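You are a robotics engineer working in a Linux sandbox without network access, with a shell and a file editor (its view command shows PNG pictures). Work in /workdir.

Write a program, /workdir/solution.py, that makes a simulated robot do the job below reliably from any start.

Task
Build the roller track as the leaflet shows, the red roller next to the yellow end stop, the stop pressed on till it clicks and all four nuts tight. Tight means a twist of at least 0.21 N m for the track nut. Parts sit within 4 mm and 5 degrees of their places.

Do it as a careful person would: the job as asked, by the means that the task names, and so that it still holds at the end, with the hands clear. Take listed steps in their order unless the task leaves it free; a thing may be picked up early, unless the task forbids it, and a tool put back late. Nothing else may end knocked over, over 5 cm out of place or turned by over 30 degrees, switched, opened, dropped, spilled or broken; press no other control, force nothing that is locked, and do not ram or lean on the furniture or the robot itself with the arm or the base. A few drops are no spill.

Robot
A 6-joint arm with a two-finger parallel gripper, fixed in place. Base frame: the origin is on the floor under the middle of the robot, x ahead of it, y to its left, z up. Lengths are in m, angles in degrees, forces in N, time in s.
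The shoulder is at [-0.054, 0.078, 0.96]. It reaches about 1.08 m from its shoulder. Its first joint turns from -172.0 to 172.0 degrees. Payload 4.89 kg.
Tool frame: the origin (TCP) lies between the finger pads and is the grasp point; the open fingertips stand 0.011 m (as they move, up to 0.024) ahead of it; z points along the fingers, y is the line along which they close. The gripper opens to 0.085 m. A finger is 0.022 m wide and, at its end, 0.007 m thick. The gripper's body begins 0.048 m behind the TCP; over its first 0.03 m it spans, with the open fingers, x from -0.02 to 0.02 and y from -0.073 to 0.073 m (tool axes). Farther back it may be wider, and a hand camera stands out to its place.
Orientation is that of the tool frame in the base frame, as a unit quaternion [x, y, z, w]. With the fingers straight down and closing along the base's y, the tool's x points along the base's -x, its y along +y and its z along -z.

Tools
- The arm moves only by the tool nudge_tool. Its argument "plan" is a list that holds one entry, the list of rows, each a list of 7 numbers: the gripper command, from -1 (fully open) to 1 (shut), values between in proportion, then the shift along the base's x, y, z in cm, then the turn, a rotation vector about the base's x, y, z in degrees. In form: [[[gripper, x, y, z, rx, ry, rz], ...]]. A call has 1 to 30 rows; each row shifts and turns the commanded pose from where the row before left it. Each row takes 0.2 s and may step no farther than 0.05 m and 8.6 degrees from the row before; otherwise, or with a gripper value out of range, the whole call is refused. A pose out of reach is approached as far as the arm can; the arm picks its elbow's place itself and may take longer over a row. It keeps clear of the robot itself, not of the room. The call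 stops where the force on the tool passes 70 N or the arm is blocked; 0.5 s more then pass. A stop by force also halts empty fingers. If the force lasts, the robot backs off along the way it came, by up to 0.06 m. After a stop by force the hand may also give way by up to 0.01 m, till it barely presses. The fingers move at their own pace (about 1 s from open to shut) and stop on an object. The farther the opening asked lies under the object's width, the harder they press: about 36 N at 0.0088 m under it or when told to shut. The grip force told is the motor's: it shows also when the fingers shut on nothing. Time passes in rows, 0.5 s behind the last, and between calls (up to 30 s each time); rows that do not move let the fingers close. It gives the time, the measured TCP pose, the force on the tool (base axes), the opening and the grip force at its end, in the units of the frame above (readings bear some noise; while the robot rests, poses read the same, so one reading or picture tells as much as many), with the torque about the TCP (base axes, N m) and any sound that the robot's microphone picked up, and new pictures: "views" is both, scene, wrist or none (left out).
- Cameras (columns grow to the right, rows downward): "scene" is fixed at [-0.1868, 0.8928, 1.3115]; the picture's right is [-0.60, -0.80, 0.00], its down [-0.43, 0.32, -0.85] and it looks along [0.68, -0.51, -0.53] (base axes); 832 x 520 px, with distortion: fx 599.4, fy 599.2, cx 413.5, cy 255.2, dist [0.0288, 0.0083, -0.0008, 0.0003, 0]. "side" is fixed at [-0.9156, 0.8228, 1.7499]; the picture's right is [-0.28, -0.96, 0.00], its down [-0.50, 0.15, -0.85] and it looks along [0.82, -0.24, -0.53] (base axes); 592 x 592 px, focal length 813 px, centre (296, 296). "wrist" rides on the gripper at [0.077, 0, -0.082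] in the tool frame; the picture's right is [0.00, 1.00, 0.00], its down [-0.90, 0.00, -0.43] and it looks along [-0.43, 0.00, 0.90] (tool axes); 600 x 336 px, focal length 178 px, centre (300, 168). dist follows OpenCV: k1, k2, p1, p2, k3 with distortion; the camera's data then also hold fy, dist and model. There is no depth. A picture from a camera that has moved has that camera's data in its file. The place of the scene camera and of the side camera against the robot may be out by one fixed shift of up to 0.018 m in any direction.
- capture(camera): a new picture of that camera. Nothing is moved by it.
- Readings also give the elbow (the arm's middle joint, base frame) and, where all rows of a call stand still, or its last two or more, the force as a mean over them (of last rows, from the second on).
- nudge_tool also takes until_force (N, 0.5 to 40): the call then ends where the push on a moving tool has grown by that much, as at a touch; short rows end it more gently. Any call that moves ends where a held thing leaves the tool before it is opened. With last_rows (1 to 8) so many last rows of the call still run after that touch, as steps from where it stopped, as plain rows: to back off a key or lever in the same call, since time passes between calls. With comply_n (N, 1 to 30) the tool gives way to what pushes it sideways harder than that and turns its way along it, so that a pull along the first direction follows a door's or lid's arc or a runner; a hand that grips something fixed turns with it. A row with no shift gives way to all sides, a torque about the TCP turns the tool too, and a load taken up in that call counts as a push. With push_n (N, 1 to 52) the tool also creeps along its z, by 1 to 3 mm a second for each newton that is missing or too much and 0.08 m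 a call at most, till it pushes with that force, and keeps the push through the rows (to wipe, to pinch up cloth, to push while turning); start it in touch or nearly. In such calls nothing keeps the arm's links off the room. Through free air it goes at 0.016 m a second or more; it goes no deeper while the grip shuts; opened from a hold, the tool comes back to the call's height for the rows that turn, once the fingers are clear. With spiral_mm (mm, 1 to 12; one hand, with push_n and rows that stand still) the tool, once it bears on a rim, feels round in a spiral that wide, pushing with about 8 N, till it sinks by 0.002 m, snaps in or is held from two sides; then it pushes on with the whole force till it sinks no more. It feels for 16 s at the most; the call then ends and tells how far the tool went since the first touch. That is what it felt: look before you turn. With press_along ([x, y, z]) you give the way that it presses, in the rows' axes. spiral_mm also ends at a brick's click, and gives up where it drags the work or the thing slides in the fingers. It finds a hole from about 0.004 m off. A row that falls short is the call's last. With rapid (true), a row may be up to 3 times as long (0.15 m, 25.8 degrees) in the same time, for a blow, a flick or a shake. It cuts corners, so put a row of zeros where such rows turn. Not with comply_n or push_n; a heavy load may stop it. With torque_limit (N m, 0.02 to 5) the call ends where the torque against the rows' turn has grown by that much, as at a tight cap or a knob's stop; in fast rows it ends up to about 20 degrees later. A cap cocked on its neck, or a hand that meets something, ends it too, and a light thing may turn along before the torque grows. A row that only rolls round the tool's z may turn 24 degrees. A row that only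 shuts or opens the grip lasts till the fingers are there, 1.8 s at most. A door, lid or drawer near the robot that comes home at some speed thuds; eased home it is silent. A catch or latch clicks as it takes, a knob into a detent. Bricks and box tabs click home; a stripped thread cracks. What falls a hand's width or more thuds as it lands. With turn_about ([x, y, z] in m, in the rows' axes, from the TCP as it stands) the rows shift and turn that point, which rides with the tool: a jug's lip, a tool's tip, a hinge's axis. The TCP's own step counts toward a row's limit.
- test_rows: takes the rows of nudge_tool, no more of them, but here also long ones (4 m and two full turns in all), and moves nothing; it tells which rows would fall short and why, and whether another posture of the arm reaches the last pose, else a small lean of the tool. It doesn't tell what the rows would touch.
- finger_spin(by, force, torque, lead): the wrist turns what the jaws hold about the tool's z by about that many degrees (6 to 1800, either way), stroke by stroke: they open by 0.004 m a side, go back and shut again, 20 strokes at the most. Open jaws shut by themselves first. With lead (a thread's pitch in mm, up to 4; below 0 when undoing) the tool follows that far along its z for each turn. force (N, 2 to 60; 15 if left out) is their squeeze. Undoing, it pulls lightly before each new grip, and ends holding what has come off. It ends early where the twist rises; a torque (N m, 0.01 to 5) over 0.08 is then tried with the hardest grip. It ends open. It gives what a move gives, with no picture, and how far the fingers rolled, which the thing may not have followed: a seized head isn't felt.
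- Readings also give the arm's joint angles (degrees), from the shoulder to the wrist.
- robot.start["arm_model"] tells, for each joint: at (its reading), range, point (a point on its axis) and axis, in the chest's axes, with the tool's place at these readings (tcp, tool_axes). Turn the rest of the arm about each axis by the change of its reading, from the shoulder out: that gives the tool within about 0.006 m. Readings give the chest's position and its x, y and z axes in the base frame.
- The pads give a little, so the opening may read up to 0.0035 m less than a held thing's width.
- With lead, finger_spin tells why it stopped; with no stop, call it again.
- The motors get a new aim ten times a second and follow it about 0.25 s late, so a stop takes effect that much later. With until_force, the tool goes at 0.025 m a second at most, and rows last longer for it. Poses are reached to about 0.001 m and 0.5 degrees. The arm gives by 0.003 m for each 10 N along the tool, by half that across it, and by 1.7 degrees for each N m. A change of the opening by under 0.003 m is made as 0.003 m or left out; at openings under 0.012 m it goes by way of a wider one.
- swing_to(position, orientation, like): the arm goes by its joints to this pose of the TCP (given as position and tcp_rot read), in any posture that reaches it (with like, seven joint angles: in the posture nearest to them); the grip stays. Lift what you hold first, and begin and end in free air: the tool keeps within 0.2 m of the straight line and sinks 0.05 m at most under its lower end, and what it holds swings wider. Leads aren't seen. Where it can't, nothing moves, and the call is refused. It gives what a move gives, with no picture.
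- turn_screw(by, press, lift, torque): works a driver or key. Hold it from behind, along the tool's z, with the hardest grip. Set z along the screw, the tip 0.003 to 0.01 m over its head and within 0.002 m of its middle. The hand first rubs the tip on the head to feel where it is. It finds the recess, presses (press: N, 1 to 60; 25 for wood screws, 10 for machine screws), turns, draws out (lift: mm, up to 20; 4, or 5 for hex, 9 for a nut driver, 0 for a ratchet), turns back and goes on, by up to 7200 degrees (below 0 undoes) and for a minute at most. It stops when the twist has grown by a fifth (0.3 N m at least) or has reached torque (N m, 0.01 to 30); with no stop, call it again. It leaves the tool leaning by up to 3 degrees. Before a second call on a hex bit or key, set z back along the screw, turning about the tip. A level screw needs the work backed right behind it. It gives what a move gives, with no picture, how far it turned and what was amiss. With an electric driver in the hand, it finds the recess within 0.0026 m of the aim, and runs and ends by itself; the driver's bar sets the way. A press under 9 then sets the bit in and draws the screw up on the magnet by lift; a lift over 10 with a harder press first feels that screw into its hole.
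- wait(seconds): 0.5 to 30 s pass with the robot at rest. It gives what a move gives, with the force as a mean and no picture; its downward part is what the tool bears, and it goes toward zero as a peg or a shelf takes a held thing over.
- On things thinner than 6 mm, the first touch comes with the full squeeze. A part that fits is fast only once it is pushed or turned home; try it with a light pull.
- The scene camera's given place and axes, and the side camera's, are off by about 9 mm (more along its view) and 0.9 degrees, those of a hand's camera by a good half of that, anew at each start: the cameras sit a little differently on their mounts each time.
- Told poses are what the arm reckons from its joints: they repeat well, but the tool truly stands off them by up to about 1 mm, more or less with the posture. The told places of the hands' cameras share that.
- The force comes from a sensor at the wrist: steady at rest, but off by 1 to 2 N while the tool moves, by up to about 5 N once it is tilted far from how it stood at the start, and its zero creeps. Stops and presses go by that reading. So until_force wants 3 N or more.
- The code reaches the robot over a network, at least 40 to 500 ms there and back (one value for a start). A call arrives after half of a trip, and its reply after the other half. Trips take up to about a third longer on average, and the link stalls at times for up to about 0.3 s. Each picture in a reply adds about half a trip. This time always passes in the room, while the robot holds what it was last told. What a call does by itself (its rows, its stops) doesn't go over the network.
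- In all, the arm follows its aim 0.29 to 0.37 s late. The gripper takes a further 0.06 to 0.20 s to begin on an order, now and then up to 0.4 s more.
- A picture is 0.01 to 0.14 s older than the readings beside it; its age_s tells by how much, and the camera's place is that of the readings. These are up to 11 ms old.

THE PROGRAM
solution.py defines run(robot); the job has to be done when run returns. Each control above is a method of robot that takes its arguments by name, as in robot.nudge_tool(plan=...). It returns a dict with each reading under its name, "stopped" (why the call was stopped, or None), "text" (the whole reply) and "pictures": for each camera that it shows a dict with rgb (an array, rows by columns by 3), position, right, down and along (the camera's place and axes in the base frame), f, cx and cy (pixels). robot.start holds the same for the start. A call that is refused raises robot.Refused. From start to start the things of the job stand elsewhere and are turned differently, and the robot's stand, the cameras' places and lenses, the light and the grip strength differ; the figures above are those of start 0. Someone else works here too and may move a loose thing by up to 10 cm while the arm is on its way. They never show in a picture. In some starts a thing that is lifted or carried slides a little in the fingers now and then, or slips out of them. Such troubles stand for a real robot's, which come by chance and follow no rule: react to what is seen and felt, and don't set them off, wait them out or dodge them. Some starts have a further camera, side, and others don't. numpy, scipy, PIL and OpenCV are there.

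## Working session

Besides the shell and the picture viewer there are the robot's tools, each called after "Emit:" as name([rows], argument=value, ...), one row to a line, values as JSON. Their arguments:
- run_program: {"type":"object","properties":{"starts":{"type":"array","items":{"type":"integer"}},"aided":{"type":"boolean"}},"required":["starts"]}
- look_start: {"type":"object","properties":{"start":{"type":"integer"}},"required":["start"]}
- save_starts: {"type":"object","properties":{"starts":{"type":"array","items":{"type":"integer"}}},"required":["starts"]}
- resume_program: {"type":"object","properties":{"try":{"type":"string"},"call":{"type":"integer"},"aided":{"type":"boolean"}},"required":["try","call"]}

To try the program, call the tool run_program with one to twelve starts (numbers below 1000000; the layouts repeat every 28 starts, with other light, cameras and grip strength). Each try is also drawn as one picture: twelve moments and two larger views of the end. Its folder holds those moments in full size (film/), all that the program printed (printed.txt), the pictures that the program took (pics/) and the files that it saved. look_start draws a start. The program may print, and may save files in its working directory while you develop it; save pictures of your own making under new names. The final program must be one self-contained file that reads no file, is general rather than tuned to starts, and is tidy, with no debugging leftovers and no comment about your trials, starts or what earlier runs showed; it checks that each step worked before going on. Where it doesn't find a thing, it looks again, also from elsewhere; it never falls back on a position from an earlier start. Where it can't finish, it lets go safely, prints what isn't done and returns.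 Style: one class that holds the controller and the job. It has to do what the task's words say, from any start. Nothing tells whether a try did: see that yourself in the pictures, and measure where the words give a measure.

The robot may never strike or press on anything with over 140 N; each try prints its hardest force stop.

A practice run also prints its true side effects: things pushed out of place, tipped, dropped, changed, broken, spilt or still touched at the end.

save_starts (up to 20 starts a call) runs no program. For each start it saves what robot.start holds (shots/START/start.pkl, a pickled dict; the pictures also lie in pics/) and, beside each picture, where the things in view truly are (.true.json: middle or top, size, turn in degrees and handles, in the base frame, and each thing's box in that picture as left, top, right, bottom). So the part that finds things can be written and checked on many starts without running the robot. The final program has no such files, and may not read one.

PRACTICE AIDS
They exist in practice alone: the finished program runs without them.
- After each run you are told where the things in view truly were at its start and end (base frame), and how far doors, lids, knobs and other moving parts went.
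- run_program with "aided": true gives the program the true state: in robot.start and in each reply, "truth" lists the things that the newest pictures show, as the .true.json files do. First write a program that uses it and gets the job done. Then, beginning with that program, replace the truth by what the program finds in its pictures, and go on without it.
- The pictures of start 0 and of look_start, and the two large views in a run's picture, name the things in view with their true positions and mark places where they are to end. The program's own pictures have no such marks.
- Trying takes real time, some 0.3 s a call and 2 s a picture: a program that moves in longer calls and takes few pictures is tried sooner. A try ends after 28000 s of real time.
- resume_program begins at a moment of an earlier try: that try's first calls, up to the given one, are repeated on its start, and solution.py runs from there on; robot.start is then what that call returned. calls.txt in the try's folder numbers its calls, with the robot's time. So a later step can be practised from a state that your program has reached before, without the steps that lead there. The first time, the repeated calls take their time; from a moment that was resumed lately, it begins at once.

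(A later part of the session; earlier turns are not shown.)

```bash
cd /workdir && cat src/b_vision.py
```

```text
def make_view(picture, mount, gain, tool=None, opening=85):
    """A picture with its camera's pose and the maps that the fits work on."""
    told = np.eye(4)
    axes = np.transpose([picture["right"], picture["down"], picture["along"]])
    told[:3, :3] = Rotation.from_matrix(axes).as_matrix()
    told[:3, 3] = np.multiply(picture["position"], 1000)
    lens = picture.get("dist")
    view = SimpleNamespace(
        told=told, camera=told @ mount, tool=tool,
        focal=np.array([picture["f"], picture.get("fy") or picture["f"]]),
        centre=np.array([picture["cx"], picture["cy"]]) - 0.5,
        lens=(0, 0) if lens is None else lens[:2])
    view.rgb = (np.asarray(picture["rgb"]) * gain).astype(np.float32)
    view.light = cv2.GaussianBlur((view.rgb / 255) ** 1.7, (0, 0), 0.6)
    view.smooth = smooth = cv2.GaussianBlur(view.rgb, (0, 0), 0.8)
    across, down = np.gradient(smooth, axis=1), np.gradient(smooth, axis=0)
    slopes = np.dstack([(across ** 2).sum(2), 2 * (across * down).sum(2), (down ** 2).sum(2)])
    view.slopes = slopes / (slopes[..., :1] + slopes[..., 2:] + 30)
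    view.colours = colour_maps(smooth)
    hidden = np.ones(smooth.shape[:2], np.uint8)
    hidden[3:-3, 3:-3] = 0
    if tool is not None:
        for box in gripper_boxes(opening):
            pixels = project(view, apply(tool, box)).clip(-3000, 3000)
            cv2.fillConvexPoly(hidden, cv2.convexHull(pixels.round().astype(np.int32)), 1)
    view.hidden = cv2.dilate(hidden, np.ones((5, 5), np.uint8)) > 0
    return view


def colour_maps(rgb):
    """How much each pixel looks like each of COLOURS, from 0 to 1."""
    red, green, blue = np.moveaxis(np.log(rgb + 6), 2, 0)
    warmth, level = red - blue, rgb[..., 1]
    grey = ramp(warmth, -0.48, -0.33) * ramp(warmth, 0.32, 0.15)
    reddish = ramp(red - green, 0.5, 0.75)
    yellow = ramp(green - blue, 0.6, 0.85) * (1 - reddish)
    return np.dstack([
        grey * ramp(level, 25, 45), yellow, ramp(warmth, -0.33, -0.5), reddish,
        grey * ramp(level, 70, 110), grey * ramp(level, 55, 85),
        grey * ramp(level, 115, 90)]).astype(np.float32)


def gripper_boxes(opening):
    """The corners of boxes that cover the gripper as the hand camera sees it, in tool axes."""
    tip, half = fingertip(opening), opening / 2
    boxes = [corners((-34, -30, -75), (34, 30, -67)), corners((-20, -30, -75), (20, 30, -53))]
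    for side in (X + Y + Z, X - Y + Z):
        pad = corners((-11, half, tip - 38), (11, half + 7, tip))
        joint = corners((-12, half + 2, tip - 56), (12, half + 31, tip - 48))
        back = corners((-7, half + 2, tip - 30), (7, half + 13, tip - 13))
        root = corners((-20, 8, -75), (20, 70, -70))
        knuckle = corners((-19, half + 1, tip - 50), (19, half + 13, tip - 42))
        boxes += [pad * side, back * side, np.vstack([knuckle, joint, root]) * side]
    return boxes


def gripper_points(opening):
    """Points all over the gripper, its camera and the wrist, in tool axes."""
    boxes = [*gripper_boxes(opening), corners((60, -46, -110), (98, 46, -72)),
             corners((-42, -42, -240), (42, 42, -70))]
    return np.vstack([lattice(box, 6 if len(box) == 8 else 3) for box in boxes])


def project(view, points):
    local = (points - view.camera[:3, 3]) @ view.camera[:3, :3]
    flat = local[..., :2] / np.maximum(local[..., 2:], 1.0)
    if any(view.lens):
        square = np.minimum((flat ** 2).sum(-1, keepdims=True), 1.5)
        flat = flat * (1 + view.lens[0] * square + view.lens[1] * square ** 2)
    return flat * view.focal + view.centre


def back_project(view, pixels, height):
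    flat = (np.asarray(pixels) - view.centre) / view.focal
    rays = np.c_[flat, np.ones(len(flat))] @ view.camera[:3, :3].T
    return view.camera[:3, 3] + rays * (height - view.camera[2, 3]) / rays[:, 2:]


def cells(view, pixels):
    """Row and column indices of pixels; those outside fall on the hidden border."""
    rows, columns = view.hidden.shape
    return ((pixels[..., 1] + 0.5).clip(0, rows - 1).astype(int),
            (pixels[..., 0] + 0.5).clip(0, columns - 1).astype(int))


def colour_at(view, points, colour, unseen=np.nan):
    where = cells(view, project(view, points))
    return np.where(view.hidden[where], unseen, view.colours[(*where, COLOURS.index(colour))])


def covered(points, eye, kind, place):
    """Which points lie behind a part's box, seen from the eye."""
    start, half = apply(inv(place), eye), SHAPES[kind].size / 2
    rays = apply(inv(place), points) - start + 1e-9
    near, far = (-half - 0.5 - start) / rays, (half + 0.5 - start) / rays
    enter, leave = np.minimum(near, far).max(1), np.maximum(near, far).min(1)
    return (enter < leave) & (enter > 0) & ((1 - enter) * norm(rays, axis=1) > 2)


def outline(view, parts, others=()):
    """The edge points of parts, given as (kind, pose), that the view should show."""
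    eye, found = view.camera[:3, 3], []
    for index, (kind, place) in enumerate(parts):
        shape = SHAPES[kind]
        rows = shape.edges.copy()
        if shape.axis is not None:
            offset = apply(inv(place), eye)
            offset -= offset @ shape.axis * shape.axis
            radius, half = shape.size[1] / 2, (shape.size @ shape.axis / 2 - 2) * shape.axis
            facing, sine = offset / norm(offset), radius / norm(offset)
            for side in (-1, 1) if sine < 0.9 else ():
                out = sine * facing + side * np.sqrt(1 - sine ** 2) * np.cross(shape.axis, facing)
                front = (offset - radius * out) / norm(offset - radius * out)
                rows = np.vstack([rows, line_edge(radius * out - half, radius * out + half,
                                                  front, out, radius, 0, shape.colour)])
        rows[:, :3] = apply(place, rows[:, :3])
        rows[:, 3:9] = (rows[:, 3:9].reshape(-1, 3) @ place[:3, :3].T).reshape(-1, 6)
        for other in [*parts[:index], *parts[index + 1:], *others]:
            rows = rows[~covered(rows[:, :3], eye, *other)]
        found.append(rows)
    rows = np.vstack(found)
    points, first, second = rows[:, :3], rows[:, 3:6], rows[:, 6:9]
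    pixels = project(view, points)
    along = project(view, points + 0.1 * np.cross(first, second)) - pixels
    normals = along[:, ::-1] * (1, -1) / (norm(along, axis=1, keepdims=True) + 1e-9)
    widths, inward = [], []
    for face, other, width in ((first, second, rows[:, 9:10]), (second, first, rows[:, 10:11])):
        span = ((project(view, points - other * np.minimum(width, 10)) - pixels) * normals).sum(1)
        facing = ((eye - points) * face).sum(1) > 0
        widths.append(abs(span) * facing * np.maximum(width[:, 0] / 10, 1))
        inward.append(np.sign(span))
    wide, narrow = np.maximum(*widths), np.minimum(*widths)
    inward = np.where(widths[0] > widths[1], *inward)[:, None] * normals
    keep = (wide > 2.5) & ~view.hidden[cells(view, pixels)]
    return SimpleNamespace(
        points=points[keep], pixels=pixels[keep], inward=inward[keep],
        depth=np.minimum(wide[keep, None] / 2, 3), colour=rows[keep, 11].astype(int),
        sharp=((narrow < 0.3) | (narrow > 2.8))[keep], outer=narrow[keep] < 0.3)


def search(view, edges, frame, spread):
    """The motion, within the spread about a frame, that best lays the edges on the picture."""
    random = np.random.default_rng(0)
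    few = random.permutation(len(edges.points))[:140]
    local = apply(inv(frame), edges.points[few])
    inward, depth, colour = edges.inward[few], edges.depth[few], edges.colour[few]
    weights = np.c_[inward[:, 0] ** 2, inward.prod(1), inward[:, 1] ** 2]

    def pixels_for(steps):
        turns = Rotation.from_rotvec(steps[:, 3:], degrees=True).as_matrix()
        return project(view, apply(frame, local @ turns.transpose(0, 2, 1) + steps[:, None, :3]))

    sway = abs(((pixels_for(np.diag(spread)) - edges.pixels[few]) * inward).sum(2)).mean(1) + 0.1
    blur = np.clip(norm(sway) / 7, 0.8, 6)
    steps = random.uniform(-1, 1, (4000, 6)) * spread
    steps[0] = 0
    while True:
        slopes = cv2.GaussianBlur(view.slopes, (0, 0), blur) * (1 + blur / 2)
        colours = cv2.GaussianBlur(view.colours, (0, 0), blur)
        pixels = pixels_for(steps)
        on, inside, outside = (cells(view, pixels + k * inward) for k in (0, depth, -2 - blur))
        like = colours[(*inside, colour)]
        score = (slopes[on] * weights).sum(2).clip(0, 1) * (0.3 + 0.7 * like)
        score += 0.5 * (like - edges.outer[few] * colours[(*outside, colour)])
        score = np.where(view.hidden[on], 0.3, score).mean(1)
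        best = steps[np.argsort(-score)[:30]]
        if blur < 0.5:
            return frame @ twist(best[0]) @ inv(frame)
        jitter = random.normal(size=(30, 30, 6)) * np.minimum(blur / sway, 0.3) * spread
        jitter[:, 0] = 0
        steps = (best[:, None] + jitter).reshape(-1, 6).clip(-spread, spread)
        blur *= 0.6


def measure(view, edges, reach):
    """Where the picture's nearest edge lies, in pixels inward of each point; nan if none does."""
    offsets = np.arange(-reach - 1, reach + 1.1, 0.5)
    line = edges.pixels[:, None] + offsets[:, None] * edges.inward[:, None]
    profile = 0
    for aside in (-0.8, 0.8):
        grid = (line + aside * edges.inward[:, None, ::-1] * (1, -1)).astype(np.float32)
        profile = profile + cv2.remap(view.light, grid[..., 0], grid[..., 1], cv2.INTER_CUBIC)
    slope = norm(profile[:, 2:] - profile[:, :-2], axis=2)
    before, here, after = slope[:, :-2], slope[:, 1:-1], slope[:, 2:]
    floor = np.maximum(0.4 * slope.max(1), 0.035 * norm(profile, axis=2).mean(1))
    peak = (here >= before) & (here > after) & (here > floor[:, None])
    place = offsets[2:-2] + 0.25 * (before - after) / np.minimum(before - 2 * here + after, -1e-9)
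    nearest = np.where(peak, abs(place), np.inf).argmin(1)
    return np.where(peak.any(1), place[np.arange(len(place)), nearest], np.nan)


def register(view, parts, frame, spread, others=(), rough=True):
    """Fit parts, moved as one, to a picture. The spread tells how far they may be off along and
    about the frame's axes. Gives their motion, the share of edges that agree, and those edges."""
    spread, motion = np.array(spread, float), np.eye(4)
    fit = SimpleNamespace(motion=motion, quality=0.0)
    for reach in ([0] if rough else []) + [2.5, 1.5, 1.5]:
        edges = outline(view, [(kind, motion @ place) for kind, place in parts], others)
        if len(edges.points) < 16:
            return fit
        if not reach:
            motion = search(view, edges, frame, spread)
            continue
        found = measure(view, edges, reach)
        good = edges.sharp & np.isfinite(found)
        points, inward = edges.points[good], edges.inward[good]
        wanted = edges.pixels[good] + found[good, None] * inward
        local = apply(inv(motion @ frame), points)

        def misses(step):
            return ((project(view, apply(frame @ twist(step), local)) - wanted) * inward).sum(1)

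        sofar = inv(frame) @ motion @ frame
        step = np.r_[sofar[:3, 3], turn_between(np.eye(4), sofar)]
        slope = np.transpose([misses(step + 0.01 * unit) - misses(step) for unit in np.eye(6)]) * 100
        for scale in (reach, reach / 2, 0.5, 0.4):
            miss = misses(step)
            weighted = slope.T / (1 + (miss / scale) ** 2) ** 2
            step -= np.linalg.solve(weighted @ slope + np.diag(spread ** -2.0),
                                    weighted @ miss + step * spread ** -2.0)
        motion = frame @ twist(step) @ inv(frame)
    agree = ~edges.sharp & np.isfinite(found)
    agree[good] = abs(misses(step)) < 0.9
    return SimpleNamespace(motion=motion, quality=judge(view, edges, agree),
                           points=local, pixels=wanted, inward=inward)


def judge(view, edges, agree):
    """From 0 to 1: whether the edges are there, with the right colour inside and another one
    outside. The worst side counts for half."""
    inside = cells(view, edges.pixels + edges.depth * edges.inward)
    outside = cells(view, edges.pixels - 2.5 * edges.inward)
    inner, outer = view.smooth[inside], view.smooth[outside]
    contrast = ramp(norm(inner - outer, axis=1) / (norm(inner + outer, axis=1) + 40), 0.02, 0.06)
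    score = (agree * (0.25 + 0.75 * view.colours[(*inside, edges.colour)])
             * np.where(edges.outer, contrast, 1))
    alike = edges.inward @ edges.inward.T > 0.8
    return (score.mean() + ((alike @ score + 3 * score.mean()) / (alike.sum(1) + 3)).min()) / 2


def upright_frame(place):
    return pose(place[:3, 3])


def seek_bed(view, heights):
    """Find the bare bed by its yellow arrow on a grey plate. Gives its pose and the fit."""
    grid = np.mgrid[-180:181:10, -120:121:10, 8:9].reshape(3, -1).T
    on_plate = (abs(grid[:, 0]) < 145) & (abs(grid[:, 1]) < 90)
    plate = grid[on_plate & ((abs(grid[:, 0]) > 75) | (abs(grid[:, 1]) > 30))]
    around = grid[(abs(grid[:, 0]) > 165) | (abs(grid[:, 1]) > 105)]
    arrow = np.array([(x, 0, 8) for x in range(-50, 50, 8)] + [(26, 11, 8), (26, -11, 8)])
    yellow = (view.colours[..., COLOURS.index("yellow")] > 0.3) & ~view.hidden
    count, labels, stats, _ = cv2.connectedComponentsWithStats(yellow.astype(np.uint8))
    guesses = []
    for label in (k for k in range(1, count) if 12 < stats[k, cv2.CC_STAT_AREA] < 8000):
        pixels = np.argwhere(labels == label)[:, ::-1]
        for height, flip in product(heights, (0, 180)):
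            points = back_project(view, pixels, height + 8)
            axis = np.linalg.eigh(np.cov(points[:, :2].T))[1][:, 1]
            place = pose(points.mean(0) - 8 * Z, bearing(axis) + flip)
            score = (colour_at(view, apply(place, arrow), "yellow", 0.3).mean()
                     * colour_at(view, apply(place, plate), "grey", 0.6).mean() ** 2
                     * (1 - colour_at(view, apply(place, around), "grey", 0.5).mean()))
            guesses.append((score, place))
    best = None, SimpleNamespace(quality=0.0)
    for score, place in sorted(guesses, key=lambda guess: -guess[0])[:4]:
        if score > 0.15:
            fit = register(view, [("bed", place)], place, (14, 14, 20, 1.5, 1.5, 5))
            if fit.quality > best[1].quality:
                best = fit.motion @ place, fit
    return best


def plan_view(view, channel, frame, half, height, cell):
    """A map of the picture laid flat at a height about a frame; nan where it isn't seen."""
    xs, ys = (np.arange(-h, h, cell) for h in half)
    points = apply(frame, np.dstack([*np.meshgrid(xs, ys), np.zeros((len(ys), len(xs)))]))
    points[..., 2] = height
    where = cells(view, project(view, points))
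    return np.where(view.hidden[where], np.nan, channel[where]).astype(np.float32), points


def detect(view, kind, frame, half):
    """The parts of a kind that a picture shows about a frame on the table, as (quality, pose)."""
    shape, cell, found = SHAPES[kind], 2.5, []
    for rise, pitch, roll in shape.rests:
        rest = pose((0, 0, rise), 0, pitch, roll)
        length, width, tall = abs(rest[:3, :3]) @ shape.size / 2
        level = frame[2, 3] + rise + tall * (shape.axis is None or abs(rest[2, :3] @ shape.axis))
        colour = view.colours[..., COLOURS.index(shape.colour)]
        flat, points = plan_view(view, colour, frame, half, level, cell)
        flat = np.nan_to_num(flat, nan=0.3)
        radius = int((np.hypot(length, width) + 14) / cell)
        xs, ys = np.meshgrid(*[np.arange(-radius, radius + 1) * cell] * 2)
        yaws = [0] if length == width else np.arange(0, 180, 300 / max(length, width))
        scores = []
        for yaw in yaws:
            cos, sin = toward(yaw)[:2]
            a, b = abs(xs * cos + ys * sin) - length, abs(ys * cos - xs * sin) - width
            if length == width:
                a = b = np.hypot(xs, ys) - length
            inside = np.maximum(a, b) < -1
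            sides, ends = (a < 12) & (b > 3) & (b < 10), (b < 0) & (a > 3) & (a < 12)
            kernel = inside / inside.sum() - 0.4 * sides / sides.sum()
            kernel -= 0.3 * (ends if ends.any() else sides) / (ends.sum() or sides.sum())
            scores.append(cv2.filter2D(flat, -1, kernel.astype(np.float32),
                                       borderType=cv2.BORDER_REPLICATE))
        top, which = np.max(scores, axis=0), np.argmax(scores, axis=0)
        peaks = np.argwhere((top > 0.45) & (top >= cv2.dilate(top, np.ones((11, 11)))))
        for at in sorted(map(tuple, peaks), key=lambda at: -top[at])[:10]:
            place = pose([*points[at][:2], frame[2, 3]],
                         bearing(frame[:3, 0]) + yaws[which[at]]) @ rest
            spread = (8, 8, 2, 0.3, 0.3, 500 / max(length, width) if len(yaws) > 1 else 0.01)
            fit = register(view, [(kind, place)], upright_frame(place), spread)
            found.append((fit.quality, fit.motion @ place))
    return distinct(kind, found)


def distinct(kind, found):
    """Of finds that claim the same room, keep the best."""
    kept = []
    for quality, place in sorted(found, key=lambda find: -find[0]):
        if not any((abs(apply(inv(other), place[:3, 3])) < SHAPES[kind].size * 0.8 + 4).all()
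                   for _, other in kept):
            kept.append((quality, place))
    return kept


def bare_table(views, frame):
    """Points on the table, each with its distance from the nearest thing or edge."""
    bare, cell, half = False, 4, (720, 400)
    for view in views:
        logs = np.log(cv2.GaussianBlur(view.rgb, (0, 0), 1.5) + 6)
        channels = (logs[..., 0] - logs[..., 1], logs[..., 1] - logs[..., 2],
                    np.hypot(*np.gradient(logs[..., 1])))
        *maps, (slope, points) = (plan_view(view, channel, frame, half, frame[2, 3], cell)
                                  for channel in channels)
        near = (abs(apply(inv(frame), points)) < (500, 200, 1)).all(2) & np.isfinite(slope)
        tint = sum((flat - np.median(flat[near])) ** 2 for flat, _ in maps)
        bare = bare | ((tint < 0.13 ** 2) & (slope < 0.035))
    bare = np.pad(cv2.medianBlur(bare.astype(np.uint8), 3), 1)
    room = cell * cv2.distanceTransform(bare, cv2.DIST_L2, 5)[1:-1, 1:-1]
    return points[::2, ::2].reshape(-1, 3), room[::2, ::2].ravel()


def solve_mount(shots, bed):
    """From fits of the bed in several views: how the hand camera sits on its mount, where the
    bed is, and the typical miss in pixels."""
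    start = np.r_[np.zeros(6), bed[:3, 3], bearing(bed[:3, 0]), np.zeros(3 * len(shots))]
    doubt = np.r_[[6] * 3, [0.7] * 3, [50] * 4, [0.06] * 3 * len(shots)]

    def misses(x):
        rows = [(x - start) / doubt]
        for (view, fit), slack in zip(shots, x[10:].reshape(-1, 3)):
            view.camera = view.told @ twist(x[:6])
            points = apply(pose(x[6:9] + slack, x[9]), fit.points)
            rows.append(((project(view, points) - fit.pixels) * fit.inward).sum(1))
        return np.concatenate(rows)

    x = least_squares(misses, start).x
    x = least_squares(misses, x, loss="soft_l1", f_scale=0.3).x
    return twist(x[:6]), pose(x[6:9], x[9]), np.percentile(abs(misses(x)), 75)


def levelled(place, height):
    return pose([*place[:2, 3], height], bearing(place[:3, 0]))


def hand(point, heading, pitch=0):
    """A tool pose with the fingers down and the camera looking toward the heading. With a pitch
    below 0 the gripper leans back, over its camera."""
    return pose(point, heading, pitch) @ DOWN


def shifted(place, offset):
    return pose(offset) @ place
```

```bash
cd /workdir && cat src/c_arm.py dev/tail.py
```

```text
class RollerTrack:
    """The arm's controller and the job."""

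    def __init__(self, robot):
        self.robot = robot
        self.read(robot.start)
        self.aim = self.tool
        self.opening = 85.0
        self.mount, self.gain = np.eye(4), np.ones(3)
        self.bed = self.table = self.room = None
        self.built = [("bed", np.eye(4))]
        self.loose = []
        self.held = None
        self.links = self.measure_links(robot.start)

    # ---- The arm ----

    @staticmethod
    def measure_links(start):
        model = start["arm_model"]
        points = 1000 * (np.array(model["point"]) + start["chest position"])
        tcp = 1000 * (np.array(model["tcp"]) + start["chest position"])
        axis, fingers = np.array(model["axis"][1]), np.array(model["axis"][6])
        flat = points - np.outer(points @ axis, axis)
        tool = (tcp - points[5]) @ fingers
        wrist = tcp - tool * fingers
        return SimpleNamespace(
            shoulder=np.r_[points[0, :2], points[1, 2]], tool=tool,
            arm=norm(flat[3] - flat[1]) + norm(flat[4] - flat[3]),
            aside=(wrist - points[0]) @ axis, wrist=norm(wrist - wrist @ axis * axis - flat[4]))

    def posture(self, place):
        """For a tool pose: how much farther the arm could stretch, its first and its last joint."""
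        links, back, fingers = self.links, place[:3, 0], place[:3, 2]
        wrist = place[:3, 3] - links.tool * fingers - links.shoulder
        first = bearing(wrist) - np.degrees(np.arcsin(links.aside / max(norm(wrist[:2]), 200)))
        aside = toward(first + 90)
        out = np.cross(fingers, aside) / norm(np.cross(fingers, aside))
        spare = links.arm - norm(wrist - links.aside * aside - links.wrist * out)
        return spare, first, bearing((-back @ out, np.cross(back, out) @ fingers))

    def reaches(self, place, spare=6):
        stretch, _, last = self.posture(place)
        return stretch > spare and abs(last) < 168

    def outward(self, point):
        return bearing(point - self.links.shoulder)

    def within_reach(self, place):
        """The pose, drawn toward the robot as far as is needed to reach it."""
        while self.posture(place)[0] < 6:
            place = shifted(place, -4 * toward(self.outward(place[:3, 3])))
        return place

    def read(self, reply):
        self.reply = reply
        self.tool = pose(np.multiply(reply["position"], 1000))
        self.tool[:3, :3] = Rotation.from_quat(reply["tcp_rot"]).as_matrix()
        self.width = 1000 * reply["width"]
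        self.force = np.array(reply.get("mean force", reply["wrist_force"]))

    def send(self, path, rest=0, **options):
        """One call through a list of poses. Tells whether all of it ran."""
        rows, last = [], self.aim
        for place in [*path, *[path[-1]] * rest]:
            row = [1 - self.opening / 42.5, *(place - last)[:3, 3] / 10, *turn_between(last, place)]
            rows.append([round(float(value), 5) for value in row])
            last = place
        self.read(self.robot.nudge_tool(plan=[rows], **options))
        self.aim = last
        if self.held and self.width < self.held.width - 4:
            self.held, self.aim = None, self.tool
            raise RuntimeError("it slipped out of the fingers")
        return not self.reply["stopped"] and "out of reach" not in self.reply["text"]

    def line_to(self, goal, step):
        """Poses on the straight way to the goal, turning the way that the last joint allows."""
        start = self.aim
        (_, first, last), (_, new_first, new_last) = self.posture(start), self.posture(goal)
        swing = wrap(new_first - first) - (new_last - last)
        swing += wrap(bearing(goal[:3, 1]) - bearing(start[:3, 1]) - swing)
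        lean = turn_between(start, pose(yaw=-swing) @ goal)
        way = (goal - start)[:3, 3]
        count = int(max(norm(way) / step, np.hypot(swing, norm(lean)) / 8)) + 1
        path = []
        for share in np.arange(1, count + 1) / count:
            place = pose(yaw=share * swing) @ twist(np.r_[0, 0, 0, share * lean]) @ start
            place[:3, 3] = start[:3, 3] + share * way
            path.append(place)
        return path

    def move(self, goal, rest=0, **options):
        """Move through free air."""
        for _ in range(2):
            path = self.line_to(goal, 28 if self.held else 42)
            while len(path) > 27 and self.send(path[:27]):
                path = path[27:]
            if len(path) <= 27 and self.send(path, rest, **options):
                return
            self.aim = self.tool
            if self.reply["stopped"]:
                break
        raise RuntimeError("the arm did not get where it was sent")

    def settle(self, goal):
        """Move to a pose exactly, correcting by the readings."""
        for _ in range(4):
            self.move(goal, 2)
            self.aim = blend(self.aim, self.tool, 0.6)
            if norm((self.tool - goal)[:2, 3]) + 2 * norm(turn_between(self.tool, goal)) < 1.3:
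                break

    def feel(self, goal, force=4, step=5, **options):
        """Move slowly and straight until something pushes back. Tells whether something did."""
        start, path = self.aim, self.line_to(goal, step)
        for first in range(0, len(path), 28):
            if not self.send(path[first:first + 28], until_force=force, **options):
                way = (goal - start)[:3, 3]
                share = np.clip((self.tool - start)[:3, 3] @ way / (way @ way + 1e-9), 0, 1)
                self.aim = blend(start, goal, share)
                return True
        return False

    def wiggle(self, size=1.0):
        """Sweep the hand to and fro by a hair as it sinks, so that a hole finds its stud."""
        sweep = [(0, 1.5), (0, -1.5), (0.9, -1.5), (0.9, 1.5), (-0.9, 1.5), (-0.9, -1.5), (0, 0)]
        self.send([shifted(self.aim, self.bed[:3, :3] @ (size * x, size * y, -0.2 * (index + 1)))
                   for index, (x, y) in enumerate(sweep) for _ in range(2)])

    def touch(self, point):
        """Set the shut fingertips on a point from above. Tells how much higher they met something."""
        goal = hand(point + fingertip(0) * Z, bearing(-self.aim[:3, 0]))
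        self.settle(shifted(goal, 25 * Z))
        self.feel(shifted(goal, -4 * Z), 4, 3)
        return (self.tool - goal)[2, 3]

    def grip(self, opening, **options):
        self.opening = float(np.clip(opening, 0, 85))
        self.send([self.aim], 1, **options)

    def rise(self, height):
        """Go straight up till the TCP is at least that high over the table."""
        lift = self.table[2, 3] + height - self.aim[2, 3]
        if lift > 1:
            self.move(self.within_reach(shifted(self.aim, lift * Z)))

    # ---- Looking ----

    def view(self):
        """The hand camera's picture of the last call."""
        return make_view(self.reply["pictures"]["wrist"], self.mount, self.gain,
                         self.tool, self.width)

    def look(self, goal=None):
        self.move(self.aim if goal is None else goal, 3, views="wrist")
        if goal is not None:
            self.aim = blend(self.aim, self.tool, 0.8)
        return self.view()

    def viewpoint(self, point, heading, pitch, distance):
        """A tool pose from which the hand camera has a point in its clear field."""
        place = hand((0, 0, 0), heading, pitch)
        sight = (-0.2 * X + 0.98 * Z) * distance + (77, 0, -82)
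        return self.within_reach(shifted(place, point - apply(place, sight)))

    def front(self):
        """The bed's frame, turned so that its y points away from the robot."""
        away = self.bed[:3, 1] @ (self.bed[:3, 3] - self.links.shoulder) > 0
        return self.bed @ pose(yaw=0 if away else 180)

    def find_bed(self):
        """Find the bed roughly, in the first pictures or else by looking round."""
        heights = np.arange(-400, -39, 20) + self.links.shoulder[2]
        finds = [seek_bed(make_view(picture, np.eye(4), 1, self.tool if name == "wrist" else None),
                          heights) for name, picture in self.robot.start["pictures"].items()]
        guesses = [place for place, fit in sorted(finds, key=lambda find: -find[1].quality)
                   if fit.quality > 0.45]
        self.move(self.within_reach(shifted(self.aim, max(0, 1080 - self.aim[2, 3]) * Z)))
        goals = [self.viewpoint(place[:3, 3], self.outward(place[:3, 3]), -10, 420)
                 for place in guesses]
        ahead = self.outward(self.aim[:3, 3])
        goals += [hand(self.links.shoulder + 550 * toward(angle) + 150 * Z, angle, -20)
                  for angle in np.clip(ahead + np.array([0, -30, -60, -90, 0, 30, 60]), -130, 130)]
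        for goal in goals:
            place, fit = seek_bed(self.look(goal), heights)
            if fit.quality > 0.6:
                self.bed = levelled(place, place[2, 3])
                return
        raise RuntimeError("the bed was not found")

    def calibrate(self):
        """Look at the bed from several sides to learn its pose and the camera's own."""
        for _ in range(3):
            shots = []
            for turn, pitch, distance in ((0, -10, 330), (0, -35, 300), (80, -20, 260), (80, 15, 250),
                                          (0, 0, 240), (-80, 15, 250), (-80, -20, 260)):
                heading = bearing(self.front()[:3, 1]) + turn
                view = self.look(self.viewpoint(self.bed[:3, 3], heading, pitch, distance))
                place, fit = seek_bed(view, self.bed[2, 3] + np.array([-20, 0, 20]))
                if fit.quality > 0.6:
                    self.bed = levelled(place, place[2, 3])
                    if not shots:
                        self.balance(view)
                    shots.append((view, fit))
            if len(shots) >= 5:
                mount, bed, miss = solve_mount(shots, self.bed)
                if miss < 0.55:
                    self.mount, self.bed = mount, bed
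                    self.table = self.front()
                    return
        raise RuntimeError("the bed was not seen well enough to measure it")

    def balance(self, view):
        """Set the camera's colour gains by the bed's grey."""
        grid = np.mgrid[-120:121:10, -70:71:10, 8:9].reshape(3, -1).T
        where = cells(view, project(view, apply(self.bed, grid[abs(grid[:, 1]) > 30])))
        self.gain = self.gain * BED_RGB / np.median(view.rgb[where][~view.hidden[where]], axis=0)


import pickle, time, traceback, sys
np.set_printoptions(suppress=True, linewidth=220)
LOG = open("log.txt", "w")
def flat(a): return ' '.join(map(flat, a)) if isinstance(a, tuple) else str(a.tolist()).replace(', ', ' ') if isinstance(a, np.ndarray) else str(a)
def log(*a): print(flat(a), file=LOG, flush=True)
def show(T): return np.r_[T[:3, 3], Rotation.from_matrix(T[:3, :3]).as_euler("ZYX", degrees=True)].round(1)
class Spy:
    def __init__(s, robot): s.r = robot; s.start = robot.start; s.Refused = robot.Refused; s.n = 0; s.last = robot.start; s.pics = 0; s.states = {}
    def __getattr__(s, name):
        def call(**k):
            s.n += 1; s.last = r = getattr(s.r, name)(**k)
            extra = [l for l in r['text'].split('\n') if l.startswith('heard') or 'out of reach' in l]
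            if extra or (r['stopped'] and 'until_force' not in k and 'torque_limit' not in k): log('   !!', s.n, r['stopped'], extra)
            return r
        return call
G = {}
FITS = []
_solve_mount, _register, _print = solve_mount, register, print
def solve_mount(shots, bed):
    out = _solve_mount(shots, bed)
    log("mount", show(out[0]), "bed", show(out[1]), "miss", round(out[2], 3), [round(float(f.quality), 2) for v, f in shots])
    return out
def register(view, parts, frame, spread, others=(), rough=True):
    fit = _register(view, parts, frame, spread, others, rough)
    who = sys._getframe(1).f_code.co_name
    if who not in ("detect", "seek_bed"):
        d = show(inv(frame) @ fit.motion @ frame)[:5]
        G.setdefault('q', []).append(f"{who[:2]}{fit.quality:.2f}".replace('0.', '.') + (str(d).replace('  ', ' ') if abs(d).max() > .9 else ''))
        FITS.append(dict(n=G['spy'].n, who=who, parts=[(k, p.copy()) for k, p in parts], frame=frame, spread=spread, others=[(k, p.copy()) for k, p in others], rough=rough, motion=fit.motion, quality=fit.quality, told=view.told, camera=view.camera, tool=view.tool, width=G['j'].width, gain=G['j'].gain))
    return fit
def print(*a, **k):
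    if k: return _print(*a, **k)
    log("TROUBLE", G['spy'].n, *a, G.pop('q', '')); _print(G['spy'].n, *a)
def trace(name, after=None):
    plain = getattr(RollerTrack, name)
    def wrapped(self, *a, **k):
        out = plain(self, *a, **k)
        log(f"{G['spy'].n} {name}", after(self, out, *a) if after else '', *G.pop('q', ''))
        return out
    setattr(RollerTrack, name, wrapped)
def rel(j): return show(inv(j.bed) @ j.tool @ j.held.grip) if j.held else ''
trace('survey', lambda j, o: tuple((k, show(inv(j.table) @ p)[:4].round().astype(int)) for k, p in j.loose))
trace('plan_pull', lambda j, o: (o[1].round(), [k for k, _ in o[3]]))
trace('take', lambda j, o, *a: (j.held.kind, round(j.width, 1), j.reply['grasp_force'], j.held.opening, show(DOWN @ j.held.grip)))
trace('settle', lambda j, o, *a: (rel(j), show(j.bed)[:4]))
trace('lower', lambda j, o, *a: (o, rel(j), j.force.round(1)))
trace('put_down', lambda j, o, *a: show(inv(j.table) @ o[1]))
trace('confirm', lambda j, o, *a: (a[0], j.reply['time']))
trace('tighten', lambda j, o, *a: G.pop('tq', ''))
trace('find_holes', lambda j, o, *a: show(a[0][1]))
_felt = RollerTrack.twist_felt
def felt(self):
    out = _felt(self); G.setdefault('tq', []).append(round(float(out), 2)); return out
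RollerTrack.twist_felt = felt
trace('touch', lambda j, o, *a: round(o, 1))
STATES = {}
def saving(name):
    plain = getattr(RollerTrack, name)
    def wrapped(self, *a):
        STATES[G['spy'].n] = pickle.dumps({k: v for k, v in vars(self).items() if k not in ('robot', 'reply')})
        log(f"== {G['spy'].n} {name}", a[1] if a else '', self.reply['time'])
        return plain(self, *a)
    setattr(RollerTrack, name, wrapped)
saving('attempt'); saving('recover')
RESUME = None
#RESUME#
def run(robot):
    G['spy'] = spy = Spy(robot)
    if RESUME:
        G['j'] = j = RollerTrack.__new__(RollerTrack); vars(j).update(pickle.loads(RESUME[1])); j.robot = spy; j.read(robot.start); spy.n = RESUME[0]
        if RESUME[2]: j.recover()
    else:
        G['j'] = j = RollerTrack(spy)
    try:
        j.build(); log("DONE")
    except Exception:
        log(traceback.format_exc(), G); _print("FAILED", traceback.format_exc().splitlines()[-1])
    pickle.dump(STATES, open('states.pkl', 'wb'))
    pickle.dump(FITS, open('fits.pkl', 'wb'))
```

```bash
cd /workdir && sed -n 1,330p src/d_job.py
```

```text
    def assembly(self):
        return [(kind, self.bed @ place) for kind, place in self.built]

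    def in_hand(self):
        return [(self.held.kind, self.tool @ self.held.grip)] if self.held else []

    def others(self, part=None):
        """All that is known to lie about, but for one loose part."""
        return self.assembly() + [other for other in self.loose if other is not part]

    def obstacles(self, part=None):
        return self.others(part) + [("pin", self.bed @ pin) for pin in PINS]

    def track(self, view, spreads=((2, 2, 0.5, 0.05, 0.05, 0.7), (15, 15, 1, 0.05, 0.05, 6))):
        """Update the bed's pose from a picture. Tells whether the track was seen."""
        bed, best = levelled(self.bed, self.table[2, 3]), 0.38
        parts = [(kind, bed @ place) for kind, place in self.built]
        for spread in spreads:
            fit = register(view, parts, bed, spread, self.in_hand() + self.loose, spread[0] > 2)
            if fit.quality > best:
                place, best = fit.motion @ bed, fit.quality + 0.05
                self.bed = levelled(place, place[2, 3])
        return best > 0.38

    def survey(self):
        """Look over the whole table for the track, the loose parts and the room between them."""
        self.rise(150)
        frames = [self.table @ pose((x, -40, 0)) for x in (-330, 0, 330)]
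        heading = bearing(self.table[:3, 1])
        views = [self.look(self.viewpoint(apply(frame, -50 * Y), heading, -5, 400)) for frame in frames]
        self.track(views[1], [(2, 2, 0.5, 0.05, 0.05, 0.7), (110, 110, 1, 0.05, 0.05, 30)])
        self.room = bare_table(views, self.table)
        known, self.loose = self.loose, []
        for kind, handling in HANDLING.items():
            seated = [place for name, place in self.assembly() if name == kind]
            if len(seated) == handling.count:
                continue
            finds = []
            for view, frame in zip(views, frames):
                finds += [find for find in detect(view, kind, frame, (400, 330))
                          if gap(bulk(kind, find[1]), self.assembly()) > -4]
                for place in (place for name, place in known if name == kind):
                    fit = register(view, [(kind, place)], place, np.full(6, 0.5), self.assembly(), False)
                    finds.append((fit.quality, place))
            finds = [(kind, place) for quality, place in distinct(kind, finds) if quality > 0.55]
            self.loose += finds[:handling.count - len(seated)]

    def loose_parts(self, kind):
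        parts = [part for part in self.loose if part[0] == kind]
        if not parts:
            raise RuntimeError(f"no loose {kind} is in sight")
        return parts

    def sight(self, part, view):
        """Update a loose part's pose from a close picture. Tells how far it was off."""
        kind, place = part
        spread = (9, 9, 1, 0.2, 0.2, 0.01 if kind == "nut" else 600 / SHAPES[kind].size[0])
        fit = register(view, [part], upright_frame(place), spread, self.others(part))
        if fit.quality < 0.45:
            raise RuntimeError(f"the {kind} is not where it was seen")
        before = bulk(*part)
        place[:] = fit.motion @ place
        return norm(bulk(*part) - before, axis=1).max()

    def check_hold(self, view):
        """Measure how the held part lies between the fingers."""
        kind, place = self.held.kind, self.tool @ centred(self.held.grip)
        frame = self.tool @ DOWN @ pose(-fingertip(self.width) * Z)
        firm = 4 if kind == "nut" else 1
        best = 0.35
        for slide, turn in ((0.6, 0.3), (12, 12)):
            spread = (slide, 0.4, slide / firm, 0.05, turn / firm, 0.2)
            fit = register(view, [(kind, place)], frame, spread, rough=slide > 1)
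            if fit.quality > best:
                self.held.grip = inv(self.tool) @ fit.motion @ place
                best = fit.quality + 0.08

    # ---- Taking and carrying ----

    def crowding(self, tool, opening, obstacles):
        """A cost for a tool pose: high where the gripper comes near things or is out of reach."""
        if not (self.reaches(tool) and self.reaches(shifted(tool, 60 * Z), 2)):
            return np.inf
        points = apply(tool, gripper_points(opening))
        near = [part for part in obstacles if gap(tool[None, :3, 3], [part]) < 160]
        clear = min(gap(points, near), points[:, 2].min() - self.table[2, 3] + 4)
        return 2 * max(0, 3 - clear) + 10 * max(0, -clear)

    def grasp_for(self, part, tilted=False):
        """The best way to take a part: its cost, the tool pose and the opening. A tilted grasp
        comes in at 45 degrees, to tip the part over."""
        kind, place = part
        handling, obstacles = HANDLING[kind], self.obstacles(part)
        frame, (length, width, tall), _ = footing(kind, place)
        options = []
        if tilted:
            options = [(0, (length / 2 - 26, 0, max(tall / 2 - 26, 10.5 - tall / 2)), 45)]
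        else:
            for depth, back, lean in product(handling.depths, handling.offsets, range(0, 29, 7)):
                lowest = (0.5 if tall < 10 else 4) + 11 * np.sin(np.radians(lean)) - tall / 2
                cost = (0.3 * lean + 0.1 * (back - handling.offsets[0])
                        + 0.3 * (handling.depths[0] - depth))
                options.append((cost, (-back, 0, max(tall / 2 - depth, lowest)), -lean))
        best = np.inf, None, None
        for yaw in range(0, 360, 20 if kind == "nut" else 180):
            for (cost, point, pitch), play in product(options, (18, 12, 7) if width > 40 else (12, 7)):
                tool = frame @ pose(yaw=yaw) @ hand(point, 0, pitch) @ pose(-fingertip(width) * Z)
                cost += 0.01 * abs(self.posture(tool)[2]) + 0.15 * (18 - play)
                if cost < best[0]:
                    cost += self.crowding(tool, width + play, obstacles)
                    best = min(best, (cost, tool, width + play), key=lambda grasp: grasp[0])
        return (*best, width)

    def travel(self, goal):
        """Go to a pose from above, turning over the table's front, where nothing tall stands."""
        hang = self.tool[2, 3] - bulk(*self.in_hand()[0])[:, 2].min() if self.held else 35
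        self.rise(76 + hang)
        above = shifted(goal, max(0, self.table[2, 3] + 76 + hang - goal[2, 3]) * Z)
        if self.held and SHAPES[self.held.kind].size[0] > 100:
            for place in (self.aim, above):
                behind = apply(inv(self.table), apply(place @ self.held.grip, (0, 0, 0)))[1] + 30
                self.move(self.within_reach(shifted(place, -max(0, behind) * self.table[:3, 1])))
        self.move(self.within_reach(above))

    def take(self, part, tilted=False):
        """Pick a loose part up, looking at it closely first."""
        kind, place = part
        for turn in range(4):
            cost, tool, opening, width = self.grasp_for(part, tilted)
            if cost > 60:
                raise RuntimeError(f"the gripper can't get at the {kind}")
            if turn and off < 1.5 and norm(turn_between(self.aim, tool)) < 5:
                break
            top = bulk(*part)[:, 2].max() - apply(tool, fingertip(width) * Z)[2]
            above = self.within_reach(shifted(tool, (top + 45) * Z))
            self.opening = min(opening, 85)
            if not turn or norm(turn_between(self.aim, tool)) > 10:
                self.travel(above)
            off = self.sight(part, self.look(above))
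        self.opening = min(opening, 85)
        self.move(shifted(tool, (top + 12) * Z))
        if self.feel(tool, 6, 6):
            if self.tool[2, 3] - tool[2, 3] > 3:
                raise RuntimeError(f"something is in the way to the {kind}")
            self.move(shifted(self.aim, Z))
        self.grip(0)
        if abs(self.width - width) > 2.5:
            raise RuntimeError(f"the fingers did not shut on the {kind}")
        if kind == "nut":
            place[:] = pose(place[:3, 3], bearing(-self.tool[:3, 0]))
        self.loose = [other for other in self.loose if other is not part]
        self.held = SimpleNamespace(kind=kind, width=self.width, opening=min(opening, 85),
                                    grip=centred(inv(self.tool) @ place))
        self.move(shifted(self.aim, 25 * Z))
        self.check_hold(self.look(self.within_reach(shifted(self.aim, 35 * Z))))

    def fetch(self, kind):
        parts = self.loose_parts(kind)
        self.take(min(parts, key=lambda part: self.grasp_for(part)[0]
                      + 0.01 * norm((part[1] - self.bed)[:3, 3])))

    def let_go(self):
        """Open the fingers and draw them off the part."""
        opening, self.held = self.held.opening, None
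        self.grip(opening)
        self.move(shifted(self.aim, -25 * self.aim[:3, 2]))

    def free_spot(self, kind, avoid=()):
        """A place on the table's front half with room for a part and for the hand."""
        points, room = self.room
        need = min(norm(SHAPES[kind].size) / 2 + 20, 70)
        local = apply(inv(self.table), points)
        reach = norm((points - self.links.shoulder)[:, :2], axis=1)
        keep = (room > need / 2) & (local[:, 1] < -20) & (reach > 450) & (reach < 870)
        points, room = points[keep], room[keep]
        if not len(points):
            raise RuntimeError(f"there is no room to put the {kind} down")
        track = distances(points, [("bed", self.bed), *avoid])
        room = np.min([room, track - 15, distances(points, self.loose)], axis=0)
        score = (np.minimum(room, need) + 0.3 * np.minimum(track, 2 * need)
                 - 0.02 * norm(points - self.tool[:3, 3], axis=1))
        return points[score.argmax()]

    def put_down(self, spot, turns=(0,), pitch=None):
        """Set the held part on the table, with the hand turned from outward by the best of the turns."""
        kind, held = self.held.kind, self.held
        pitch = np.degrees(np.arcsin(self.aim[2, 0])) if pitch is None else pitch

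        def resting(turn):
            place = squared(hand(spot, self.outward(spot) + turn, pitch) @ held.grip, Z)
            place[:3, 3] = spot + footing(kind, place)[1][2] / 2 * Z
            return place @ inv(held.grip)

        turn = min(turns, key=lambda turn: self.crowding(resting(turn), held.opening, self.obstacles()))
        self.travel(shifted(resting(turn), 30 * Z))
        self.check_hold(self.look(shifted(resting(turn), 30 * Z)))
        self.move(shifted(resting(turn), 10 * Z))
        if not self.feel(shifted(resting(turn), -10 * Z), 4, 3):
            raise RuntimeError(f"the {kind} did not meet the table")
        part = kind, squared(self.tool @ held.grip, Z)
        part[1][2, 3] = spot[2] + footing(*part)[1][2] / 2
        self.let_go()
        self.loose.append(part)
        return part

    # ---- Building in ----

    def tool_for(self, seat, height):
        """The tool pose that has the held part a height over a seat on the bed."""
        return shifted(self.bed @ seat, height * Z) @ inv(self.held.grip)

    def height_over(self, seat):
        """How high the held part's higher end is over its seat."""
        half = SHAPES[self.held.kind].size[0] * 0.45 * X
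        return apply(inv(self.bed @ seat) @ self.tool @ self.held.grip, [half, -half])[:, 2].max()

    def hover(self, seat, height):
        """Hold the part over its seat, measuring both in one picture."""
        view = self.look(self.tool_for(seat, height))
        self.check_hold(view)
        if not self.track(view):
            raise RuntimeError("the track is not where it was seen")

    def insert(self, seat):
        """Bring the held part to a seat and lower it in. Gives the seat, turned as the part is."""
        kind = self.held.kind
        handling = HANDLING[kind]
        seat = min((seat @ pose(yaw=yaw) for yaw in ((0,) if kind == "nut" else (0, 180))),
                   key=lambda seat: abs(self.posture(self.tool_for(seat, 0))[2])
                   + 500 * (not self.reaches(self.tool_for(seat, 60), 2)))
        self.travel(self.tool_for(seat, handling.entry + 30))
        self.hover(seat, handling.entry + 30)
        for x, y, yaw in ((0, 0, 0), (0, 0, 0), (1, 0, 0), (-1, 0, 0), (0, 1, 0), (0, -1, 0),
                          (0, 0, 0.5), (0, 0, -0.5)):
            self.hover(seat, handling.entry + 6)
            aim = seat @ pose((x, y, 0), yaw)
            self.settle(self.tool_for(aim, handling.entry + 4))
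            if self.lower(aim):
                return seat
            self.move(shifted(self.aim, (handling.entry + 6 - min(self.height_over(seat), handling.entry)) * Z))
        raise RuntimeError(f"the {kind} does not go in")

    def lower(self, seat):
        """Lower the held part from just over the track. Tells whether it got down to its seat."""
        handling = HANDLING[self.held.kind]

        def down_to(height, force):
            middle = apply(inv(self.bed @ seat) @ self.tool @ self.held.grip, (0, 0, 0))
            self.feel(shifted(self.aim, min(0, height - middle[2]) * Z), force, 3)

        if self.held.kind == "nut":
            down_to(6, 4)
            if self.height_over(seat) > handling.slack:
                self.send([self.aim], 2, push_n=5, spiral_mm=5)
                self.aim = self.tool
            return self.height_over(seat) < handling.slack + 1
        for height in handling.catches:
            down_to(height - 2, 4)
            self.wiggle()
            down_to(height - 10, 4)
            self.check_hold(self.look())
            if self.height_over(seat) > max(height - 3, handling.slack):
                return False
        for _ in range(2):
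            down_to(-3, 6)
            self.check_hold(self.look())
            if self.height_over(seat) < handling.slack:
                return True
        return False

    def confirm(self, kind, seat):
        """See that a part sits in its seat, and count it as built in."""
        view = self.look(self.within_reach(shifted(self.aim, 65 * Z)))
        self.loose.append((kind, self.bed @ seat))
        self.track(view)
        place = self.bed @ seat
        fits = [register(view, [(kind, place)], levelled(place, place[2, 3]), spread,
                         self.assembly(), spread[0] > 1)
                for spread in ((1, 1, 1, 0.2, 0.2, 0.3), (5, 5, 20, 1, 5, 2))]
        fit = fits[1] if fits[1].quality > fits[0].quality + 0.08 else fits[0]
        self.loose[-1] = kind, fit.motion @ place
        if fit.quality < 0.35 or norm(bulk(*self.loose[-1]) - bulk(kind, place), axis=1).max() > 5:
            raise RuntimeError(f"the {kind} does not sit right")
        self.loose.pop()
        self.built.append((kind, seat))

    def fit_part(self, kind, seat):
        self.fetch(kind)
        seat = self.insert(seat)
        self.let_go()
        if kind == "bar":
            self.bed_in(seat)
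        self.confirm(kind, seat)

    def bed_in(self, seat):
        """Feel that both ends of a bar are down; rub one that is not, to get it over the shoulder."""
        self.rise(110)
        self.grip(0)
        middle = self.aim
        for x in (-112, 112):
            for size in (1.2, 1.6, 2, 2.4):
                if self.touch(apply(self.bed @ seat, (x, 0, 3))) < 3:
                    break
                self.wiggle(size)
            self.rise(100)
        self.opening = 40
        self.move(middle)

    # ---- Drawing the bed within reach ----

    def plan_pull(self):
        """The shift that brings the far studs within reach of the upright tool and meets the
        fewest things; the beds along its way; and the things that are in that way."""
        first = min(self.loose_parts("rail"), key=lambda part: gap(bulk(*part), [("bed", self.bed)]))
        studs = apply(self.bed, [(x, y, 130) for x, y in STUDS])
        plans = []
        for angle in range(-30, 31, 10):
            way, length = toward(bearing(self.front()[:3, 1]) + 180 + angle), 0
            while not all(self.reaches(hand(stud + length * way, self.outward(stud)), 12) for stud in studs):
                length += 4
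            beds = [("bed", shifted(self.bed, share * length * way)) for share in (0.3, 0.6, 1)]
            blockers = [part for part in self.loose if part is not first and gap(bulk(*part), beds)
                        < min(gap(bulk(*part), [("bed", self.bed)]) - 4, 16 if part[0] == "nut" else 26)]
            cost = sum(1 if kind in ("nut", "stop") else 20 for kind, _ in blockers)
            plans.append((cost + length / 50 + abs(angle) / 60, length * way, beds, blockers))
        return first, *min(plans, key=lambda plan: plan[0])[1:]

    def clear_the_way(self):
        for _ in range(8):
```

```bash
cd /workdir && sed -n 331,800p src/d_job.py
```

```text
            _, _, beds, blockers = self.plan_pull()
            small = [part for part in blockers if part[0] in ("nut", "stop")]
            if not small:
                return
            part = min(small, key=lambda part: self.grasp_for(part)[0] - 5 * (part[0] == "stop"))
            self.take(part)
            self.put_down(self.free_spot(part[0], beds), (0, -45, 45) if part[0] == "nut" else (-90, 90))

    def fit_first_rail(self, kind, seat):
        """Set the near rail on its studs, and draw the bed nearer by it if that is needed."""
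        self.clear_the_way()
        rail, pull, _, _ = self.plan_pull()
        self.take(rail)
        seat = self.insert(seat)
        if norm(pull):
            before = self.tool
            self.send(self.line_to(shifted(self.aim, pull), 6), 2)
            self.aim = self.tool
            self.bed = shifted(self.bed, (self.tool - before)[:3, 3] * (1, 1, 0))
        self.let_go()
        self.confirm(kind, seat)

    # ---- The nuts ----

    def twist_felt(self):
        """The torque about the upright, as a mean of a few readings."""
        readings = []
        for _ in range(3):
            self.send([self.aim])
            readings.append(self.reply["ft_torque"][2])
        return np.mean(readings)

    def fit_nut(self, kind, seat):
        self.fetch(kind)
        self.insert(seat)
        tips = apply(self.tool, fingertip(self.width) * Z)
        self.held = None
        self.tighten(tips)
        self.grip(40)
        self.rise(110)
        self.built.append(("nut", seat))

    def tighten(self, tips):
        """Run the nut between the fingertips down its stud, stroke by stroke, and pull it tight."""
        outward, width = self.outward(tips), self.width

        def at(turn):
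            return hand(tips + fingertip(width) * Z, outward + turn)

        def regrip(opening):
            self.grip(42)
            turn = wrap(bearing(-self.aim[:3, 0]) - outward)
            tips[2] = max(tips[2] - 2, self.bed[2, 3] + 50)
            self.send([at(turn), *[at(angle) for angle in np.linspace(turn, 120, 14)]], 1)
            zero = self.twist_felt()
            self.grip(opening)
            return zero

        self.aim = at(wrap(bearing(-self.aim[:3, 0]) - outward))
        for _ in range(16):
            regrip(width - 3)
            if self.send([at(turn) for turn in range(108, -121, -12)], 1, torque_limit=0.1):
                continue
            self.aim = at(wrap(bearing(-self.tool[:3, 0]) - outward))
            zero, felt = regrip(0), []
            for turn in range(116, 40, -4):
                self.send([at(turn)], 1)
                felt.append(self.twist_felt() - zero)
                if felt[-1] > 0.3 or len(felt) > 5 and min(felt[-4:]) > 0.24:
                    return
        raise RuntimeError("the nut did not get tight")

    # ---- The end stop ----

    def find_holes(self, part):
        """Look at one narrow face of the stop, and turn its frame so that the holes lie at -z."""
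        place, outward = part[1], self.outward(part[1][:3, 3])
        if (Z - toward(outward)) @ place[:3, 2] > 0:
            place[:] = place @ pose(roll=180)
        if abs(place[2, 2]) > 0.7:
            goal = self.viewpoint(place[:3, 3], outward, 0, 230)
        else:
            goal = self.viewpoint(place[:3, 3], bearing(place[:3, 2]), -35, 200)
        self.travel(goal)
        view = self.look(goal)
        self.sight(part, view)
        spots = [(x, 0, -31) for x in (-PEG_Y, PEG_Y, -10, 0, 10)]
        levels = view.smooth[cells(view, project(view, apply(place, spots)))][:, 0]
        if levels[:2].mean() > 0.7 * levels[2:].mean():
            place[:] = place @ pose(roll=180)

    def stand_stop(self):
        """Tip the stop over, a quarter turn at a time, till it stands on its holes."""
        for _ in range(8):
            part = self.loose_parts("stop")[0]
            if abs(part[1][2, 1]) < 0.7:
                self.find_holes(part)
                if part[1][2, 2] > 0.7:
                    return
            if self.grasp_for(part, True)[0] < 8:
                self.take(part, True)
                self.put_down(self.free_spot("stop"), (0, -25, 25), -45)
            else:
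                self.take(part)
                self.put_down(self.free_spot("stop"), (-90, 90))
        raise RuntimeError("the stop could not be stood on its holes")

    def fit_stop(self, kind, seat):
        self.stand_stop()
        self.fetch(kind)
        seat = self.insert(seat)
        self.let_go()
        self.rise(110)
        self.grip(0)
        self.touch(apply(self.bed @ seat, 31 * Z))
        for _ in range(20):
            if self.force[2] > 58 or not self.send([shifted(self.aim, -1.5 * Z)], 2) or "heard" in self.reply["text"]:
                break
        self.rise(110)
        self.grip(60)
        self.confirm(kind, seat)

    # ---- The job ----

    def recover(self):
        """After a mishap: put down what is held, get the hand clear and look over the table."""
        if self.held:
            self.rise(130)
            self.put_down(self.free_spot(self.held.kind))
        elif self.width < 60:
            self.grip(self.width + 10)
        self.survey()

    def steps(self):
        """The leaflet's steps, each as the way to do it, the kind of part and its seat."""
        far = np.sign(self.bed[:3, 1] @ self.table[:3, 1]) * STUD_Y
        return [
            (self.fit_first_rail, "rail", pose((0, -far, 23))),
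            (self.fit_part, "rail", pose((0, far, 23))),
            *((self.fit_part, "roller", pose((x, 0, 32), 90)) for x in SLOTS[:-1]),
            (self.fit_part, "red roller", pose((SLOTS[-1], 0, 32), 90)),
            *((self.fit_part, "bar", pose((0, y, 41))) for y in (far, -far)),
            *((self.fit_nut, "nut", pose((*stud, 52), bearing(stud))) for stud in STUDS),
            (self.fit_stop, "stop", pose((PEG_X, 0, 39), 90))]

    def attempt(self, fit, kind, seat):
        for tries in range(6):
            try:
                if tries:
                    self.recover()
                return fit(kind, seat)
            except RuntimeError as trouble:
                print(f"Fitting a {kind}: {trouble}.")
        raise RuntimeError(f"a {kind} is not in place")

    def build(self):
        if self.table is None:
            self.find_bed()
            self.calibrate()
            self.survey()
        for step in self.steps()[len(self.built) - 1:]:
            self.attempt(*step)
        self.rise(200)
```

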